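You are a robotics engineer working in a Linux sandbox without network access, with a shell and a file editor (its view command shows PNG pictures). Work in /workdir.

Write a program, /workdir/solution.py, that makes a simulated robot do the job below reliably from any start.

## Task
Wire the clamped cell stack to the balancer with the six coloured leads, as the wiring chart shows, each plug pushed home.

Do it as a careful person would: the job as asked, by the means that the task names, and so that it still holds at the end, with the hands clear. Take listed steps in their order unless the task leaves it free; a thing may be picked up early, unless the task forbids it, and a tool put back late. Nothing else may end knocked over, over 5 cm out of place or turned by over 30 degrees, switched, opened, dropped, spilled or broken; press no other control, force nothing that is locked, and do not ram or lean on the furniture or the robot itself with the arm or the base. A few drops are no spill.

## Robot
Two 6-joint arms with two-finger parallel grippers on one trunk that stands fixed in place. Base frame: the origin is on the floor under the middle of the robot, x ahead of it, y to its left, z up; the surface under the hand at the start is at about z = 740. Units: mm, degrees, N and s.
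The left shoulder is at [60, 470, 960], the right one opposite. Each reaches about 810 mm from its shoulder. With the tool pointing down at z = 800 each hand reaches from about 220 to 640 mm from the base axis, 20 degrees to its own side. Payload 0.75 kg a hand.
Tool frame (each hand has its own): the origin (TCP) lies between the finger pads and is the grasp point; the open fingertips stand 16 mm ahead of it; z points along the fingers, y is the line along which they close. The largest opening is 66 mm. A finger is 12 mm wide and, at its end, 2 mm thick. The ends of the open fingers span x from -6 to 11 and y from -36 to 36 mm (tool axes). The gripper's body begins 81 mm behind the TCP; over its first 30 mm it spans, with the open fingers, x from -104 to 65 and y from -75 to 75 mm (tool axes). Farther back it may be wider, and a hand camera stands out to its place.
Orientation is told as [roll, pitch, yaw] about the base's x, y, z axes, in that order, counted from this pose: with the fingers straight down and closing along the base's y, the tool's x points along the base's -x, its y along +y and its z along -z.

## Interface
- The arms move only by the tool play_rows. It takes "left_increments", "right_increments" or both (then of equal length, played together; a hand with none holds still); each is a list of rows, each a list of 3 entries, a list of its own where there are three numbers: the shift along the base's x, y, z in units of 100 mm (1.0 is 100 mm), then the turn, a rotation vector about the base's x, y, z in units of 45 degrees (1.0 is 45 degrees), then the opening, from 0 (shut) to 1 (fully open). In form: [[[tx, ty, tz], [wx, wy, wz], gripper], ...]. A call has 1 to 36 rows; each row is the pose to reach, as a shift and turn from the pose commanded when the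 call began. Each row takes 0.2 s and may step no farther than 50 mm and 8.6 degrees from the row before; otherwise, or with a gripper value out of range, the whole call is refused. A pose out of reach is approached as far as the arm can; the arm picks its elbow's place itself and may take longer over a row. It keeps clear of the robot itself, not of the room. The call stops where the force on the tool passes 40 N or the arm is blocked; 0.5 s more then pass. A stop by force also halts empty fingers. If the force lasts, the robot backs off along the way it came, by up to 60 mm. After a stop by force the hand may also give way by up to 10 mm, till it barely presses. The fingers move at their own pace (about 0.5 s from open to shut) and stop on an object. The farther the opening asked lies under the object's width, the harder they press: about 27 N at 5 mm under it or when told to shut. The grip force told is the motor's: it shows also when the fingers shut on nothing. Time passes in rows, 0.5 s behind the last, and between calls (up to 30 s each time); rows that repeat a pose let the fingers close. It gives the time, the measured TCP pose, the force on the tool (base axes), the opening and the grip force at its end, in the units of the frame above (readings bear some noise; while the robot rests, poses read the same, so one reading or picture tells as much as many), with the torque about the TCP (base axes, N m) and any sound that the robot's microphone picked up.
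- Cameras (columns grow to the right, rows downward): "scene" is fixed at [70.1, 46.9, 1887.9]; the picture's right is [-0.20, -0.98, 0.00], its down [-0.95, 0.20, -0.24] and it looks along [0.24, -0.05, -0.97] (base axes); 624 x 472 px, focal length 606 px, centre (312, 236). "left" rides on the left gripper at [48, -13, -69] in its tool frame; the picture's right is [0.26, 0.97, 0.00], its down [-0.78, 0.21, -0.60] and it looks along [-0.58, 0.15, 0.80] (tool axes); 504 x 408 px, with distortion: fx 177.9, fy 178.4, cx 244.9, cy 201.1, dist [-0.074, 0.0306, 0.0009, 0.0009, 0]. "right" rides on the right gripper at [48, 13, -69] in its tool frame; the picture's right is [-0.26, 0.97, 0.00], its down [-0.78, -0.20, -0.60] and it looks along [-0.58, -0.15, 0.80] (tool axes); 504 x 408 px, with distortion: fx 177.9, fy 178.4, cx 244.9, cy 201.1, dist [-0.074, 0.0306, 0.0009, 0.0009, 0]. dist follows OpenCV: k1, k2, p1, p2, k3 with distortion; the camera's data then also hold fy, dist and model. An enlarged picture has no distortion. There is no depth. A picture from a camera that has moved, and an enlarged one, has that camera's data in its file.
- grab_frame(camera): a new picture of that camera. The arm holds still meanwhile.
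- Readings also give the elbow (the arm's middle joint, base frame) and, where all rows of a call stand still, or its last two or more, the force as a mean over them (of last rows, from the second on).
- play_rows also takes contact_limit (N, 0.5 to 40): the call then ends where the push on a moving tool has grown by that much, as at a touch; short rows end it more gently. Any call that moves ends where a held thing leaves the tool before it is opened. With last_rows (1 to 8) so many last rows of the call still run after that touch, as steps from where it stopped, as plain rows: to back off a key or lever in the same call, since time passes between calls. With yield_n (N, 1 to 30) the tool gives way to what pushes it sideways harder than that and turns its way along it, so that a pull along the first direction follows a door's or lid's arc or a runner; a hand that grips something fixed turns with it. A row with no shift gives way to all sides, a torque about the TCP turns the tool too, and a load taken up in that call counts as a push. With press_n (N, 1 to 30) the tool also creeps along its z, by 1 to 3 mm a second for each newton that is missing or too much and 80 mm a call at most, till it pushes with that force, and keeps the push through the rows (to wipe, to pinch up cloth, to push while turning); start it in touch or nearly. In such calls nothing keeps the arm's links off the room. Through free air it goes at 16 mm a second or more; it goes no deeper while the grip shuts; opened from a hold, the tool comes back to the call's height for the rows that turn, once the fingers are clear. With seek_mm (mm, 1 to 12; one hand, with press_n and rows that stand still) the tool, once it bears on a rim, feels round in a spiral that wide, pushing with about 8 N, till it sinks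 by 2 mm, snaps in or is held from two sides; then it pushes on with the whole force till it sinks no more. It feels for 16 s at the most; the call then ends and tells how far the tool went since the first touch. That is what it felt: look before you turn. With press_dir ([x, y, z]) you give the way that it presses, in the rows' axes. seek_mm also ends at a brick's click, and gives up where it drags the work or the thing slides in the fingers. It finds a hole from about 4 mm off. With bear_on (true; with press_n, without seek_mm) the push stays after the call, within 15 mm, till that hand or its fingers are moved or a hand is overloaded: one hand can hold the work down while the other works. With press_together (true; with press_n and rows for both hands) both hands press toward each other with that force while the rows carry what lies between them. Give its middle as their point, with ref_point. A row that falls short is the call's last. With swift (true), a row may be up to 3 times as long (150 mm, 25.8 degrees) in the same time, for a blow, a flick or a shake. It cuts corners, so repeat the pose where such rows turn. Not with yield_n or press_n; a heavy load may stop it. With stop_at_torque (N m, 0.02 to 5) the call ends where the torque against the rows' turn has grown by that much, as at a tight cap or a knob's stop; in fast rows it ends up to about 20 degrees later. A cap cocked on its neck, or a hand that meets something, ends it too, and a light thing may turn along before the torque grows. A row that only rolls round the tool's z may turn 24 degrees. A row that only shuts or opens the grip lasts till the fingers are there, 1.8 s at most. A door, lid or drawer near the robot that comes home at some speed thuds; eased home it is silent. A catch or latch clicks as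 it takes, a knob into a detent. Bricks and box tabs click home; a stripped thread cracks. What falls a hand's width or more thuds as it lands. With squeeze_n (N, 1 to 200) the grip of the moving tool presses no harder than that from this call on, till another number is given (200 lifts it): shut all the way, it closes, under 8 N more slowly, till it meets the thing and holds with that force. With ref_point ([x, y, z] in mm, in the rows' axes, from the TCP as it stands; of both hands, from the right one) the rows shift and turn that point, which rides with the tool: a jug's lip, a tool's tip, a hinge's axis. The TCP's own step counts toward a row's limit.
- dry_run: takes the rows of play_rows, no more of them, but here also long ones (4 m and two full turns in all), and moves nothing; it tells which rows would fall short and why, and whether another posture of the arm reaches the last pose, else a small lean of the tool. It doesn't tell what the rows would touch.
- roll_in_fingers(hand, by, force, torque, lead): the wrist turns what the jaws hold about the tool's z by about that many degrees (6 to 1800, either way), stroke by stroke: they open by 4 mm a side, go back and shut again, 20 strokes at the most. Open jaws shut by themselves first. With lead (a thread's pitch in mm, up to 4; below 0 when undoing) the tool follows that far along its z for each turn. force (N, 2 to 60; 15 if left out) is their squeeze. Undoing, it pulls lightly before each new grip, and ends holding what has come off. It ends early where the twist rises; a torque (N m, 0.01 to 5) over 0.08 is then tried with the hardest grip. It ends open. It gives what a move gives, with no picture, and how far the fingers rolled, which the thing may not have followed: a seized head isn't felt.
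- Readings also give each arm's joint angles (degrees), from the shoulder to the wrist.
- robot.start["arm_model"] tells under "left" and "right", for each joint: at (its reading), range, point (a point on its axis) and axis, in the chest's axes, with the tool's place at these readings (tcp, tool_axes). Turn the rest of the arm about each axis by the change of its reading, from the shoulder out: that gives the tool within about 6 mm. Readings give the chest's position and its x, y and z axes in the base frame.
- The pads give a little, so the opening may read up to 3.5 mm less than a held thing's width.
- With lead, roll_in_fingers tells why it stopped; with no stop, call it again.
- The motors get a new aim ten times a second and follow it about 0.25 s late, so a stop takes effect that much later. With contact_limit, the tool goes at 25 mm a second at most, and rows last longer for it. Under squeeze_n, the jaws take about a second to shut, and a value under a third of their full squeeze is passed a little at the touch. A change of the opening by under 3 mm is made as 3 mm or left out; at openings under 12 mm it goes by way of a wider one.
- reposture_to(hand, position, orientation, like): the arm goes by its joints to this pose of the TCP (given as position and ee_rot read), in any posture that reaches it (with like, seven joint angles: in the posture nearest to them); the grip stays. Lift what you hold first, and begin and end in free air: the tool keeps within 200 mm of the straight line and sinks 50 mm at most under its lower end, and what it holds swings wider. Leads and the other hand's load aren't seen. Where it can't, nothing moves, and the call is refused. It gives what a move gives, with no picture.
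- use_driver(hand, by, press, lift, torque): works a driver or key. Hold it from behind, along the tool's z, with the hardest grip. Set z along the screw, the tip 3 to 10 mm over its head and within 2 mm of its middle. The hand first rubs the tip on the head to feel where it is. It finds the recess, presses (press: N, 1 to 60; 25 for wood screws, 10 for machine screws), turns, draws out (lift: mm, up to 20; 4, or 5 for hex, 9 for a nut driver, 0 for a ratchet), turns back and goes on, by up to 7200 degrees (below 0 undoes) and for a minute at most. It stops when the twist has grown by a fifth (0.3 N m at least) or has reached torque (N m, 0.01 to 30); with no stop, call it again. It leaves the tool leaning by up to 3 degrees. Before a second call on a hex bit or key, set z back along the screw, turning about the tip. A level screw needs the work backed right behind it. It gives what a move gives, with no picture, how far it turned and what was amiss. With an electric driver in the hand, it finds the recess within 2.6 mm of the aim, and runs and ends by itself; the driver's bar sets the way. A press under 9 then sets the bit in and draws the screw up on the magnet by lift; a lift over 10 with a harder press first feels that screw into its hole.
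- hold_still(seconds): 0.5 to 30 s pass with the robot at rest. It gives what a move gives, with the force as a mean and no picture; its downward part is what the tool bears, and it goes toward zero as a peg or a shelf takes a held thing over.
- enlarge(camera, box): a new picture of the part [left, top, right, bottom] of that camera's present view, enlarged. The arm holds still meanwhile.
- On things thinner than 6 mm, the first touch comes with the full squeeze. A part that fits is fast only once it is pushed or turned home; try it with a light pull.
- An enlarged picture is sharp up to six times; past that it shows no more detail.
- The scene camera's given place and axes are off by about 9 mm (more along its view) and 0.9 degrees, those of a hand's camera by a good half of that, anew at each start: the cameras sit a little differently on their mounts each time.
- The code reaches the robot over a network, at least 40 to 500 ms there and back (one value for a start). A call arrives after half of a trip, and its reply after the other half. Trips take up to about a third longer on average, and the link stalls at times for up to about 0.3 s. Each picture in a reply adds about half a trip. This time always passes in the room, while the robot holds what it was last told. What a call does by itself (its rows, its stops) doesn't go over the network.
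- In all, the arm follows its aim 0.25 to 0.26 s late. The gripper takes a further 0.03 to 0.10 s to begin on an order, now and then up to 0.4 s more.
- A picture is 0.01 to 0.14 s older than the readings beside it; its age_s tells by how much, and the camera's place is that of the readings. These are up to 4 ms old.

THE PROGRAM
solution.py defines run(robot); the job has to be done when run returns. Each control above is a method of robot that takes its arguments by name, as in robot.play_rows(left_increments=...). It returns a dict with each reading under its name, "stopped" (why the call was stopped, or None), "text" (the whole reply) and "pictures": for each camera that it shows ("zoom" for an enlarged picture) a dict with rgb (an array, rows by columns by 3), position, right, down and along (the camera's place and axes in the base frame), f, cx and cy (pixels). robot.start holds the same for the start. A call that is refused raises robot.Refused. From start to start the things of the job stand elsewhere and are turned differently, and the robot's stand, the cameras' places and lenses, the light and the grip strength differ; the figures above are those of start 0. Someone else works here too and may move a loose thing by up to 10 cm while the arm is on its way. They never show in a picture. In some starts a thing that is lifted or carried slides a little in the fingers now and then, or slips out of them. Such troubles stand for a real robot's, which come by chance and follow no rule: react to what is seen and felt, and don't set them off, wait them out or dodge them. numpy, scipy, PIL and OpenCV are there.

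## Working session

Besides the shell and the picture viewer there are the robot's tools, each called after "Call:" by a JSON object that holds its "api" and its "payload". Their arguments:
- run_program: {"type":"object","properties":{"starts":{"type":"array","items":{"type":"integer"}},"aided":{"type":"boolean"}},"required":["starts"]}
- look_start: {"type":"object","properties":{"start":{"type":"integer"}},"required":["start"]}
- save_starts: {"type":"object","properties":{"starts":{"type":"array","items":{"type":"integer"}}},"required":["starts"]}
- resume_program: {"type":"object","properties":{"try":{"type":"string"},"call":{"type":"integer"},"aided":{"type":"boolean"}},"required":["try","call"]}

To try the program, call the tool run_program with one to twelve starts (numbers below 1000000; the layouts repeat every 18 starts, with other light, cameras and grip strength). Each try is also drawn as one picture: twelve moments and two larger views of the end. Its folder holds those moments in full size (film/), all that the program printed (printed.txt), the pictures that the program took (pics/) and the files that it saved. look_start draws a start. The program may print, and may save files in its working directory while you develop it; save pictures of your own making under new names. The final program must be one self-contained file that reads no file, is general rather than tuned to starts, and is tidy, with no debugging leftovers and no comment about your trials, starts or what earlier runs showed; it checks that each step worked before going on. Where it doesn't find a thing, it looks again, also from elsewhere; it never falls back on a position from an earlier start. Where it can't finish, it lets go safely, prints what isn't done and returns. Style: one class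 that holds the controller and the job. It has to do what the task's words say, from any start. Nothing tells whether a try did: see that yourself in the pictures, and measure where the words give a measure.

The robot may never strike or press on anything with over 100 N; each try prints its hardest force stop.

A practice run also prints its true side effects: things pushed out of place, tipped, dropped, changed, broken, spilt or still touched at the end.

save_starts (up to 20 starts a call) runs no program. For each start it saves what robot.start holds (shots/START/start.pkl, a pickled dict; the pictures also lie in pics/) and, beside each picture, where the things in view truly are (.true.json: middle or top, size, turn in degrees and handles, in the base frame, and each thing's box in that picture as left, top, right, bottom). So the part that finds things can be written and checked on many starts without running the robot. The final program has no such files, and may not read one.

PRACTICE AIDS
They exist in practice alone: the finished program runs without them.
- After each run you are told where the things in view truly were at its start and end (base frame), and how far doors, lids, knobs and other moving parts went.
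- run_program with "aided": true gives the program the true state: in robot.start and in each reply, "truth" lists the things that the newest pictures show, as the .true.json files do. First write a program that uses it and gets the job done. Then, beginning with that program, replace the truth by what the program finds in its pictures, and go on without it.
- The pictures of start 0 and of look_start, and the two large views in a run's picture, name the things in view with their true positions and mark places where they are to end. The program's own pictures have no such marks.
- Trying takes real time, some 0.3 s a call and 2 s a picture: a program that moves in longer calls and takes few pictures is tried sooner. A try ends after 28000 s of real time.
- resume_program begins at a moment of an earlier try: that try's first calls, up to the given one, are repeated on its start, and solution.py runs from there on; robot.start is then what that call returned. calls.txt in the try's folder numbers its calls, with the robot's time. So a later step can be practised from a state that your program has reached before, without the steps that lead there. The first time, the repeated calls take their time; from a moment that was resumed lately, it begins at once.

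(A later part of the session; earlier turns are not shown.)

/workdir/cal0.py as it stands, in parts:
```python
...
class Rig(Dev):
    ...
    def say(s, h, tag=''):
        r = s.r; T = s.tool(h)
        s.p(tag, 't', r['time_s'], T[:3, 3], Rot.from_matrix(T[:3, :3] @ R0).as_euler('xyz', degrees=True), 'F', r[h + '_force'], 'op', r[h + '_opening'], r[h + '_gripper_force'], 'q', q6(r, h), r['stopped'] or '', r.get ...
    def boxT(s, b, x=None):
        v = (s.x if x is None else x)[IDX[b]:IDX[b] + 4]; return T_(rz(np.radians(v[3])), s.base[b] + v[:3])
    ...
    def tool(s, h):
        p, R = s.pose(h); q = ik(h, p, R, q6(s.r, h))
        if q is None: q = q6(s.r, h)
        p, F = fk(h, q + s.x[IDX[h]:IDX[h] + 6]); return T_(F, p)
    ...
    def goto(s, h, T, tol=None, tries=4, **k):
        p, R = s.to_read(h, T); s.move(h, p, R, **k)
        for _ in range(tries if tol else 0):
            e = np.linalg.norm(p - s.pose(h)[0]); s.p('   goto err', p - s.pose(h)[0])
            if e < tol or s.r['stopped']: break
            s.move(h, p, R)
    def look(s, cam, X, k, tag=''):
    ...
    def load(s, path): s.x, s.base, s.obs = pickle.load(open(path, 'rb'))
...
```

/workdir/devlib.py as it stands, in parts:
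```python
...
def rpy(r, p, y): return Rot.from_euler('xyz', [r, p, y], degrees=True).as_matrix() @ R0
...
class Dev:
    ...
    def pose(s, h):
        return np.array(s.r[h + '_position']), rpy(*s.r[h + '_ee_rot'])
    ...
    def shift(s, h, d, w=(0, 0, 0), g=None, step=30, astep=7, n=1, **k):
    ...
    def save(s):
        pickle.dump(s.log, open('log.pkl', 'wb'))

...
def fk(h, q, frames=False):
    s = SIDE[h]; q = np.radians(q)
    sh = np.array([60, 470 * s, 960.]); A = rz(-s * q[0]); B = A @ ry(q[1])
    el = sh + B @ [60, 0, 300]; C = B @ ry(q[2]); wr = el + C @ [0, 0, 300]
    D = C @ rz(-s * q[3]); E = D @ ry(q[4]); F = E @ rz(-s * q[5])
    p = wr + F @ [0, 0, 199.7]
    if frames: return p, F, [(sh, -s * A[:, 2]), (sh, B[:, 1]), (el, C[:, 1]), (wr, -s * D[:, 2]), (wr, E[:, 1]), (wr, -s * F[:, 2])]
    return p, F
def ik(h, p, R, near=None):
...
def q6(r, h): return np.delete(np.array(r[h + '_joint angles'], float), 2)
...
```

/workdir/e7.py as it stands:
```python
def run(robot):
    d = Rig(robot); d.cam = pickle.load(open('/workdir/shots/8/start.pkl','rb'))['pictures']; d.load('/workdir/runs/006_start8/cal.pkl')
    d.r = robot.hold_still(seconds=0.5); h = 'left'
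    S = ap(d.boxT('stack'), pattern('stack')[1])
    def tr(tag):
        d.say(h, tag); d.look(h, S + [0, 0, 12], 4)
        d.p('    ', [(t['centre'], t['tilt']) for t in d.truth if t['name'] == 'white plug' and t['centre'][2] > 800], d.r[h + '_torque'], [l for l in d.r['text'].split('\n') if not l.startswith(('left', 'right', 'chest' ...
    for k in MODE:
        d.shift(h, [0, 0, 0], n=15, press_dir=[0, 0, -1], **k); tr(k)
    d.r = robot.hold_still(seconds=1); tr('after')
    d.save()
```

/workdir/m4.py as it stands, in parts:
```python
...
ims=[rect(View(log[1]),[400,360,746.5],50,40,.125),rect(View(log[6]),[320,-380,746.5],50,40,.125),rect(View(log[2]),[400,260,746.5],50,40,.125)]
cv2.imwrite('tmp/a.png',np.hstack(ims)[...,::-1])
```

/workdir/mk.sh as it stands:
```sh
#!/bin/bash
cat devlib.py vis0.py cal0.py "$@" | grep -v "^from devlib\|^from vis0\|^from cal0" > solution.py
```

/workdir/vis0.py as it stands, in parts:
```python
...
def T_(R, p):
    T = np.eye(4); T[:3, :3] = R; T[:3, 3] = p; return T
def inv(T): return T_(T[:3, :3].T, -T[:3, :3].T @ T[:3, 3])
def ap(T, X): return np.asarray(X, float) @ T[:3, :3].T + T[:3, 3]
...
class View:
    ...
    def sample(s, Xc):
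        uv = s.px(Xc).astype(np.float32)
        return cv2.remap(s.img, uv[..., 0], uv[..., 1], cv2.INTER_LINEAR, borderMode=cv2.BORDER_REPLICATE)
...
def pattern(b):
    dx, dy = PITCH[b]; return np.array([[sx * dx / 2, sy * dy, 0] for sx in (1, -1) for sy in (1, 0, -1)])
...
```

Call:
{"api": "resume_program", "payload": {"try": "007_start8", "call": 86, "aided": true}}

```text
start 8: the program ran to its end; ended at 142 s after 9 calls; force stops 0; side effects: wi white lead b is still touched; picture: runs/011_start8/film.png
truly, at the start (base frame, mm): green lead middle [541.0, 384.0, 743.0]; green plug middle [397.0, 382.0, 746.0], turned -80.0 degrees; green plug middle [404.0, 339.0, 746.0], turned -80.0 degrees; white lead middle [536.0, 297.0, 743.0]; white plug middle [393.0, 278.0, 746.0], turned -74.0 degrees; white plug middle [405.0, 236.0, 746.0], turned -74.0 degrees; black lead middle [460.0, 155.0, 743.0]; black plug middle [337.0, 163.0, 746.0], turned -112.0 degrees; black plug middle [321.0, 122.0, 746.0], turned -112.0 degrees; blue lead middle [438.0, -282.0, 743.0]; blue plug middle [295.0, -262.0, 746.0], turned -89.0 degrees; blue plug middle [295.0, -306.0, 746.0], turned -89.0 degrees; red lead middle [460.0, -365.0, 743.0]; red plug middle [315.0, -355.0, 746.0], turned -85.0 degrees; red plug middle [319.0, -399.0, 746.0], turned -85.0 degrees; yellow lead middle [545.0, -458.0, 743.0]
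truly, at the end (base frame, mm): green lead middle [541.0, 384.0, 743.0]; green plug middle [397.0, 382.0, 746.0], turned -80.0 degrees; green plug middle [404.0, 339.0, 746.0], turned -80.0 degrees; white lead middle [500.0, 114.0, 803.0]; white plug middle [392.0, 278.0, 746.0], turned -113.0 degrees; white plug middle [467.0, 35.0, 876.0], turned -90.0 degrees; black lead middle [460.0, 155.0, 743.0]; black plug middle [337.0, 163.0, 746.0], turned -112.0 degrees; black plug middle [321.0, 122.0, 746.0], turned -112.0 degrees; blue lead middle [438.0, -282.0, 743.0]; blue plug middle [295.0, -262.0, 746.0], turned -89.0 degrees; blue plug middle [295.0, -306.0, 746.0], turned -89.0 degrees; red lead middle [460.0, -365.0, 743.0]; red plug middle [315.0, -355.0, 746.0], turned -85.0 degrees; red plug middle [319.0, -399.0, 746.0], turned -85.0 degrees; yellow lead middle [545.0, -458.0, 743.0]
```

```bash
cd /workdir; sed 's/q \[[^]]*\]//' runs/011_start8/out.txt | cut -c1-400; echo "MODE=[dict(press_n=15,seek_mm=2),dict(press_n=28,seek_mm=2)]" > mode.py; ./mk.sh mode.py e7.py
```

```text
{'press_n': 10, 'yield_n': 1} t 130.3 [456.96  37.07 896.79] [  0.82 -45.04  -0.8 ] F [-4.2, 4.0, 12.0] op 11.8 33.1   
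     [([468.0, 35.0, 882.0], 2)] [0.13, 0.08, 0.03] []
{'press_n': 20, 'yield_n': 1} t 134.6 [456.32  36.93 894.33] [  0.63 -46.61  -0.74] F [-2.8, -0.9, 20.0] op 11.9 33.5   
     [([468.0, 35.0, 880.0], 2)] [0.43, 0.0, 0.21] []
{'press_n': 28, 'yield_n': 1} t 138.9 [455.86  36.71 889.63] [ -0.03 -47.92  -0.03] F [-6.9, 3.9, 30.4] op 11.9 33.4   
     [([467.0, 35.0, 876.0], 1)] [0.67, 0.01, 0.4] ['heard: snap']
after t 141.2 [455.86  36.7  889.62] [ -0.03 -47.92  -0.13] F [-7.1, 4.4, 31.0] op 11.9 32.6   
     [([467.0, 35.0, 876.0], 1)] [0.67, 0.02, 0.41] []
```

Call:
{"api": "resume_program", "payload": {"try": "007_start8", "call": 86, "aided": true}}

```text
start 8: the program ran to its end; ended at 143 s after 7 calls; force stops 0; side effects: wi white lead b is still touched; picture: runs/012_start8/film.png
truly, at the start (base frame, mm): green lead middle [541.0, 384.0, 743.0]; green plug middle [397.0, 382.0, 746.0], turned -80.0 degrees; green plug middle [404.0, 339.0, 746.0], turned -80.0 degrees; white lead middle [536.0, 297.0, 743.0]; white plug middle [393.0, 278.0, 746.0], turned -74.0 degrees; white plug middle [405.0, 236.0, 746.0], turned -74.0 degrees; black lead middle [460.0, 155.0, 743.0]; black plug middle [337.0, 163.0, 746.0], turned -112.0 degrees; black plug middle [321.0, 122.0, 746.0], turned -112.0 degrees; blue lead middle [438.0, -282.0, 743.0]; blue plug middle [295.0, -262.0, 746.0], turned -89.0 degrees; blue plug middle [295.0, -306.0, 746.0], turned -89.0 degrees; red lead middle [460.0, -365.0, 743.0]; red plug middle [315.0, -355.0, 746.0], turned -85.0 degrees; red plug middle [319.0, -399.0, 746.0], turned -85.0 degrees; yellow lead middle [545.0, -458.0, 743.0]
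truly, at the end (base frame, mm): green lead middle [541.0, 384.0, 743.0]; green plug middle [397.0, 382.0, 746.0], turned -80.0 degrees; green plug middle [404.0, 339.0, 746.0], turned -80.0 degrees; white lead middle [500.0, 114.0, 803.0]; white plug middle [392.0, 278.0, 746.0], turned -111.0 degrees; white plug middle [467.0, 35.0, 876.0], turned -92.0 degrees; black lead middle [460.0, 155.0, 743.0]; black plug middle [337.0, 163.0, 746.0], turned -112.0 degrees; black plug middle [321.0, 122.0, 746.0], turned -112.0 degrees; blue lead middle [438.0, -282.0, 743.0]; blue plug middle [295.0, -262.0, 746.0], turned -89.0 degrees; blue plug middle [295.0, -306.0, 746.0], turned -89.0 degrees; red lead middle [460.0, -365.0, 743.0]; red plug middle [315.0, -355.0, 746.0], turned -85.0 degrees; red plug middle [319.0, -399.0, 746.0], turned -85.0 degrees; yellow lead middle [545.0, -458.0, 743.0]
STOPPED stopped in row 14 (left hand): it sank and bears again, or is held from two sides; the commanded pose is now the measured one
STOPPED stopped in row 15 (left hand): it sank and bears again, or is held from two sides; the commanded pose is now the measured one
```

```bash
cd /workdir; sed 's/q \[[^]]*\]//' runs/012_start8/out.txt | cut -c1-600
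```

```text
{'press_n': 15, 'seek_mm': 2} t 130.1 [456.66  37.12 896.55] [  1.18 -45.31  -1.26] F [-1.4, 3.4, -0.5] op 11.8 33.1  stopped in row 14 (left hand): it sank and bears again, or is held from two sides; the commanded pose is now the measured one 
     [([468.0, 35.0, 882.0], 2)] [-0.13, -0.12, -0.13] ['the left tool went since the first touch: [0.0, -0.6, -6.5]', 'stopped in row 14 (left hand): it sank and bears again, or is held from two sides; the commanded pose is now the measured one']
{'press_n': 28, 'seek_mm': 2} t 140.5 [455.4   38.17 890.06] [ -0.64 -48.12  -1.24] F [0.4, -5.0, 3.4] op 11.8 33.5  stopped in row 15 (left hand): it sank and bears again, or is held from two sides; the commanded pose is now the measured one 
     [([467.0, 35.0, 876.0], 0)] [0.17, 0.18, -0.02] ['the left tool went since the first touch: [-1.2, 0.9, -6.2]', 'heard: snap', 'stopped in row 15 (left hand): it sank and bears again, or is held from two sides; the commanded pose is now the measured one']
after t 142.8 [455.3   38.24 890.17] [ -0.72 -48.23  -1.26] F [1.0, -4.8, 2.5] op 11.8 33.1   
     [([467.0, 35.0, 876.0], 0)] [0.23, 0.11, 0.09] []
```

```bash
cd /workdir; cat > e8.py <<'EOF'
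def run(robot):
    d = Rig(robot); d.cam = pickle.load(open('/workdir/shots/8/start.pkl','rb'))['pictures']; d.load('/workdir/runs/006_start8/cal.pkl')
    d.r = robot.hold_still(seconds=0.5); h = 'left'
    S = ap(d.boxT('stack'), pattern('stack')[1])
    p, R = d.pose(h); cmd = T_(R, p); rec = []
    def go(q, n=2, tag=''):
        nonlocal cmd
        p, R = fk(h, q); w = Rot.from_matrix(R @ cmd[:3, :3].T).as_rotvec(degrees=True)
        d.shift(h, p - cmd[:3, 3], w, n=n); cmd = T_(R, p)
        rec.append((tag, q.copy(), {k: v for k, v in d.r.items() if k not in ('pictures', 'truth')}))
    q0 = ik(h, p, R, q6(d.r, h))
    for j in range(6):
        for a in (1, -1):
            go(q0 + np.eye(6)[j] * a * [.7, .7, 1, 3, 3, 4][j], tag='held')
    go(q0)
    d.shift(h, [0, 0, 0], g=.45, n=3); d.say(h)
    q1 = ik(h, p + [-60, 0, 100], R, q0); go(q1, 10)
    for j in range(6):
        for a in (-3, -2.5, -2, -1.5, -1, -.5, 0, .5, 1, 1.5, 1.7, 1.9, 2.1, 2.3, 1.5, 1, .5, 0):
            go(q1 + np.eye(6)[j] * a * [.4, .4, .5, 1, 1, 1][j], tag=j)
    pickle.dump(rec, open('rec.pkl', 'wb'))
EOF
./mk.sh e8.py
```

```text
(no output)
```

Call:
{"api": "resume_program", "payload": {"try": "012_start8", "call": 93}}

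```text
start 8: the program ran to its end; ended at 300 s after 124 calls; force stops 0; side effects: none; picture: runs/013_start8/film.png
truly, at the start (base frame, mm): green lead middle [541.0, 384.0, 743.0]; green plug middle [397.0, 382.0, 746.0], turned -80.0 degrees; green plug middle [404.0, 339.0, 746.0], turned -80.0 degrees; white lead middle [536.0, 297.0, 743.0]; white plug middle [393.0, 278.0, 746.0], turned -74.0 degrees; white plug middle [405.0, 236.0, 746.0], turned -74.0 degrees; black lead middle [460.0, 155.0, 743.0]; black plug middle [337.0, 163.0, 746.0], turned -112.0 degrees; black plug middle [321.0, 122.0, 746.0], turned -112.0 degrees; blue lead middle [438.0, -282.0, 743.0]; blue plug middle [295.0, -262.0, 746.0], turned -89.0 degrees; blue plug middle [295.0, -306.0, 746.0], turned -89.0 degrees; red lead middle [460.0, -365.0, 743.0]; red plug middle [315.0, -355.0, 746.0], turned -85.0 degrees; red plug middle [319.0, -399.0, 746.0], turned -85.0 degrees; yellow lead middle [545.0, -458.0, 743.0]
truly, at the end (base frame, mm): green lead middle [541.0, 384.0, 743.0]; green plug middle [397.0, 382.0, 746.0], turned -80.0 degrees; green plug middle [404.0, 339.0, 746.0], turned -80.0 degrees; white lead middle [500.0, 114.0, 803.0]; white plug middle [392.0, 278.0, 746.0], turned -112.0 degrees; white plug middle [467.0, 35.0, 876.0], turned -93.0 degrees; black lead middle [460.0, 155.0, 743.0]; black plug middle [337.0, 163.0, 746.0], turned -112.0 degrees; black plug middle [321.0, 122.0, 746.0], turned -112.0 degrees; blue lead middle [438.0, -282.0, 743.0]; blue plug middle [295.0, -262.0, 746.0], turned -89.0 degrees; blue plug middle [295.0, -306.0, 746.0], turned -89.0 degrees; red lead middle [460.0, -365.0, 743.0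]; red plug middle [315.0, -355.0, 746.0], turned -85.0 degrees; red plug middle [319.0, -399.0, 746.0], turned -85.0 degrees; yellow lead middle [545.0, -458.0, 743.0]
```

```bash
cd /workdir; cat > m6.py <<'EOF'
from devlib import *
def jac(h,q):
    p,F,J=fk(h,q,True); return np.array([np.r_[np.cross(a,p-o)/1000,a] for o,a in J]).T
rec=pickle.load(open('runs/013_start8/rec.pkl','rb')); h='left'
E=[];T=[]
for tag,qc,r in rec:
    q=ik(h,r[h+'_position'],rpy(*r[h+'_ee_rot']),q6(r,h)); t=-jac(h,q).T@np.r_[r[h+'_force'],r[h+'_torque']]
    E.append(qc-q);T.append(t)
    if tag=='held': print(qc-q,t,r['stopped'])
E=np.array(E);T=np.array(T)
for j in range(6):
    k=np.polyfit(E[:,j],T[:,j],1); print(j,'K Nm/deg',k,'Nm/rad',k[0]*57.3,'res',np.std(T[:,j]-np.polyval(k,E[:,j])))
    rr=[(qc[j],ik(h,r[h+'_position'],rpy(*r[h+'_ee_rot']),q6(r,h))[j]) for tag,qc,r in rec if tag==j]; rr=np.array(rr); rr-=rr[-1,0]
    print('  cmd',rr[:,0]);print('  got',rr[:,1])
EOF
python3 m6.py
```

```text
[ 0.72  0.04 -0.07  0.02  0.1   0.05] [-0.17  1.15  1.08  0.29  0.12  0.08] None
[-0.7   0.04 -0.14  0.21  0.12 -0.13] [-1.31  1.36  1.18  0.23  0.34  0.14] None
[-0.01  0.69  0.01 -0.02 -0.03  0.07] [-0.08  2.05  0.78  0.27 -0.22  0.06] None
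[ 0.03 -0.67  0.02 -0.19 -0.02  0.24] [ 0.15 -2.04 -1.63 -0.45 -0.23 -0.07] None
[0.05 0.1  0.83 0.01 0.24 0.33] [-1.34  2.43  3.78  0.74  1.59 -0.12] None
[ 0.18  0.12 -0.9  -0.82  0.16  0.74] [ 1.65 -1.51 -4.13 -0.8  -2.22  0.07] None
[0.29 0.15 0.25 1.6  0.15 0.12] [-0.22  2.25  2.94  1.23  0.83  0.28] None
[-0.17  0.02 -0.35 -1.98  0.07  0.11] [-0.81 -0.91 -1.5  -0.97 -0.41 -0.23] None
[-0.32 -0.04 -0.05  0.52  2.21  0.06] [ 0.03 -2.23  0.34  0.07  1.49 -0.11] None
[ 0.38  0.45 -0.68 -0.04 -1.54  0.04] [-0.72  3.56  0.36  0.22 -1.5   0.18] None
[ 0.29  0.43 -0.65  0.06  0.82  0.37] [ 1.19 -0.5  -1.1  -0.03 -0.6   0.1 ] None
[ 0.19  0.38 -0.36 -0.35  0.81 -0.08] [ 1.39 -1.61 -2.14 -0.5  -0.96 -0.22] None
0 K Nm/deg [ 0.67 -0.14] Nm/rad 38.20814232617772 res 0.7147099935431909
  cmd [-1.2  -1.   -0.8  -0.6  -0.4  -0.2   0.    0.2   0.4   0.6   0.68  0.76  0.84  0.92  0.6   0.4   0.2   0.  ]
  got [-0.91 -0.93 -0.94 -0.93 -0.69 -0.69 -0.49 -0.33 -0.06  0.17  0.25  0.4   0.43  0.46  0.48  0.46  0.45  0.27]
1 K Nm/deg [1.26 0.42] Nm/rad 71.96868284697837 res 0.8472103449785082
  cmd [-1.2  -1.   -0.8  -0.6  -0.4  -0.2   0.    0.2   0.4   0.6   0.68  0.76  0.84  0.92  0.6   0.4   0.2   0.  ]
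  got [0.35 0.28 0.28 0.28 0.23 0.28 0.28 0.28 0.31 0.58 0.66 0.74 0.73 0.8  0.78 0.8  0.78 0.77]
2 K Nm/deg [ 1.23 -0.89] Nm/rad 70.69145622277264 res 1.3374046090211213
  cmd [-1.5  -1.25 -1.   -0.75 -0.5  -0.25  0.    0.25  0.5   0.75  0.85  0.95  1.05  1.15  0.75  0.5   0.25  0.  ]
  got [-2.2  -2.37 -2.37 -2.11 -1.86 -1.42 -0.89 -0.79 -0.32 -0.32 -0.29 -0.02  0.1   0.24  0.26  0.28 -0.31 -0.37]
3 K Nm/deg [0.54 0.15] Nm/rad 30.881683945966518 res 0.29588950002103964
  cmd [-3.  -2.5 -2.  -1.5 -1.  -0.5  0.   0.5  1.   1.5  1.7  1.9  2.1  2.3  1.5  1.   0.5  0. ]
  got [-2.26 -2.23 -1.8  -1.22 -0.66 -0.23  0.32  0.46  0.85  1.6   1.59  2.16  2.17  2.48  1.93  1.42  0.89  0.44]
4 K Nm/deg [0.86 0.19] Nm/rad 49.03052448244559 res 0.8222566952343792
  cmd [-3.  -2.5 -2.  -1.5 -1.  -0.5  0.   0.5  1.   1.5  1.7  1.9  2.1  2.3  1.5  1.   0.5  0. ]
  got [-3.04 -2.54 -1.82 -1.64 -1.46 -0.81 -0.06  0.07  0.65  1.35  1.74  2.04  2.17  2.48  2.18  1.73  0.91  0.53]
5 K Nm/deg [ 0.04 -0.02] Nm/rad 2.1601343756494797 res 0.07818228209213365
  cmd [-3.  -2.5 -2.  -1.5 -1.  -0.5  0.   0.5  1.   1.5  1.7  1.9  2.1  2.3  1.5  1.   0.5  0. ]
  got [-3.08 -3.07 -2.99 -2.43 -1.88 -1.49 -1.21 -0.62  0.    0.89  0.89  0.98  1.    1.1   0.96  0.61  0.27 -0.44]
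```

```bash
cd /workdir; cat > e9.py <<'EOF'
def run(robot):
    d = Rig(robot); d.cam = pickle.load(open('/workdir/shots/8/start.pkl','rb'))['pictures']; d.load('/workdir/runs/006_start8/cal.pkl')
    d.r = robot.hold_still(seconds=0.5)
    d.goto('right', T_(rpy(0, -55, 70), [400, -230, 1010]), g=1)
    for yaw, g in ((-20, .2), (-110, .2), (-110, 1), (70, .2)):
        d.goto('left', T_(rpy(0, 0, yaw), [380, 120, 960]), g=g); d.say('left')
        T = d.tool('left')
        d.look('right', ap(T, [0, 0, -90]), 3.2, 'hand'); d.look('right', ap(T, [0, 0, -40]), 6, 'hand')
    d.goto('left', T_(rpy(0, 10, -20), [420, 60, 920]), g=1)
    for g in (1, .6, .3, .18, 0):
        d.shift('left', [0, 0, 0], g=g, n=4); d.look('left', ap(d.tool('left'), [0, 0, 10]), 2, 'own')
    d.save()
EOF
./mk.sh e9.py
```

```text
(no output)
```

Call:
{"api": "resume_program", "payload": {"try": "006_start8", "call": 55}}

```text
start 8: the program ran to its end; ended at 120 s after 25 calls; force stops 0; side effects: none; picture: runs/014_start8/film.png
truly, at the start (base frame, mm): green lead middle [541.0, 384.0, 743.0]; green plug middle [397.0, 382.0, 746.0], turned -80.0 degrees; green plug middle [404.0, 339.0, 746.0], turned -80.0 degrees; white lead middle [536.0, 297.0, 743.0]; white plug middle [393.0, 278.0, 746.0], turned -74.0 degrees; white plug middle [405.0, 236.0, 746.0], turned -74.0 degrees; black lead middle [460.0, 155.0, 743.0]; black plug middle [337.0, 163.0, 746.0], turned -112.0 degrees; black plug middle [321.0, 122.0, 746.0], turned -112.0 degrees; blue lead middle [438.0, -282.0, 743.0]; blue plug middle [295.0, -262.0, 746.0], turned -89.0 degrees; blue plug middle [295.0, -306.0, 746.0], turned -89.0 degrees; red lead middle [460.0, -365.0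, 743.0]; red plug middle [315.0, -355.0, 746.0], turned -85.0 degrees; red plug middle [319.0, -399.0, 746.0], turned -85.0 degrees; yellow lead middle [545.0, -458.0, 743.0]
truly, at the end (base frame, mm): green lead middle [541.0, 384.0, 743.0]; green plug middle [397.0, 382.0, 746.0], turned -80.0 degrees; green plug middle [404.0, 339.0, 746.0], turned -80.0 degrees; white lead middle [536.0, 297.0, 743.0]; white plug middle [393.0, 278.0, 746.0], turned -74.0 degrees; white plug middle [405.0, 236.0, 746.0], turned -74.0 degrees; black lead middle [460.0, 155.0, 743.0]; black plug middle [337.0, 163.0, 746.0], turned -112.0 degrees; black plug middle [321.0, 122.0, 746.0], turned -112.0 degrees; blue lead middle [438.0, -282.0, 743.0]; blue plug middle [295.0, -262.0, 746.0], turned -89.0 degrees; blue plug middle [295.0, -306.0, 746.0], turned -89.0 degrees; red lead middle [460.0, -365.0, 743.0]; red plug middle [315.0, -355.0, 746.0], turned -85.0 degrees; red plug middle [319.0, -399.0, 746.0], turned -85.0 degrees; yellow lead middle [545.0, -458.0, 743.0]
```

```bash
cd /workdir; cat > m7.py <<'EOF'
from cal0 import *
log=pickle.load(open('runs/014_start8/log.pkl','rb'))
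def rect(p,ax,lo,hi,zlo,zhi,res):
    v=View(p); A,Z=np.meshgrid(np.arange(lo,hi,res),np.arange(zlo,zhi,res)); X=np.zeros(A.shape+(3,)); X[...,ax]=A; X[...,2]=Z
    im=v.sample(ap(inv(p['W'])@p['tool']['left'],X)); im=(255*(im/255)**0.55).astype(np.uint8)
    st=20 if res>.3 else 10
    for k in range(lo,hi,st):
        c=int((k-lo)/res); im[::4,c]=(255,0,255); cv2.putText(im,str(k),(c+2,12),0,.35,(255,255,0))
    for k in range(zlo,zhi,st):
        c=int((k-zlo)/res); im[c,::4]=(255,0,255); cv2.putText(im,str(k),(2,c-2),0,.35,(255,255,0))
    print(ap(inv(p['tool']['left']),p['W'][:3,3]))
    return im
a=np.hstack([rect(log[0],0,-140,100,-240,40,.4),rect(log[2],1,-120,120,-240,40,.4),rect(log[4],1,-120,120,-240,40,.4)])
b=np.hstack([rect(log[1],0,-50,70,-100,30,.2),rect(log[3],1,-60,60,-100,30,.2),rect(log[7],0,-50,70,-100,30,.2)])
cv2.imwrite('tmp/a.png',np.vstack([a,b])[...,::-1])
EOF
python3 m7.py
```

```text
[-130.28 -406.87  -57.16]
[-399.91  123.86  -48.88]
[-402.02  122.02  -58.26]
[-130.28 -406.87  -57.16]
[-399.91  123.86  -48.88]
[282.25 313.18 -52.52]
```

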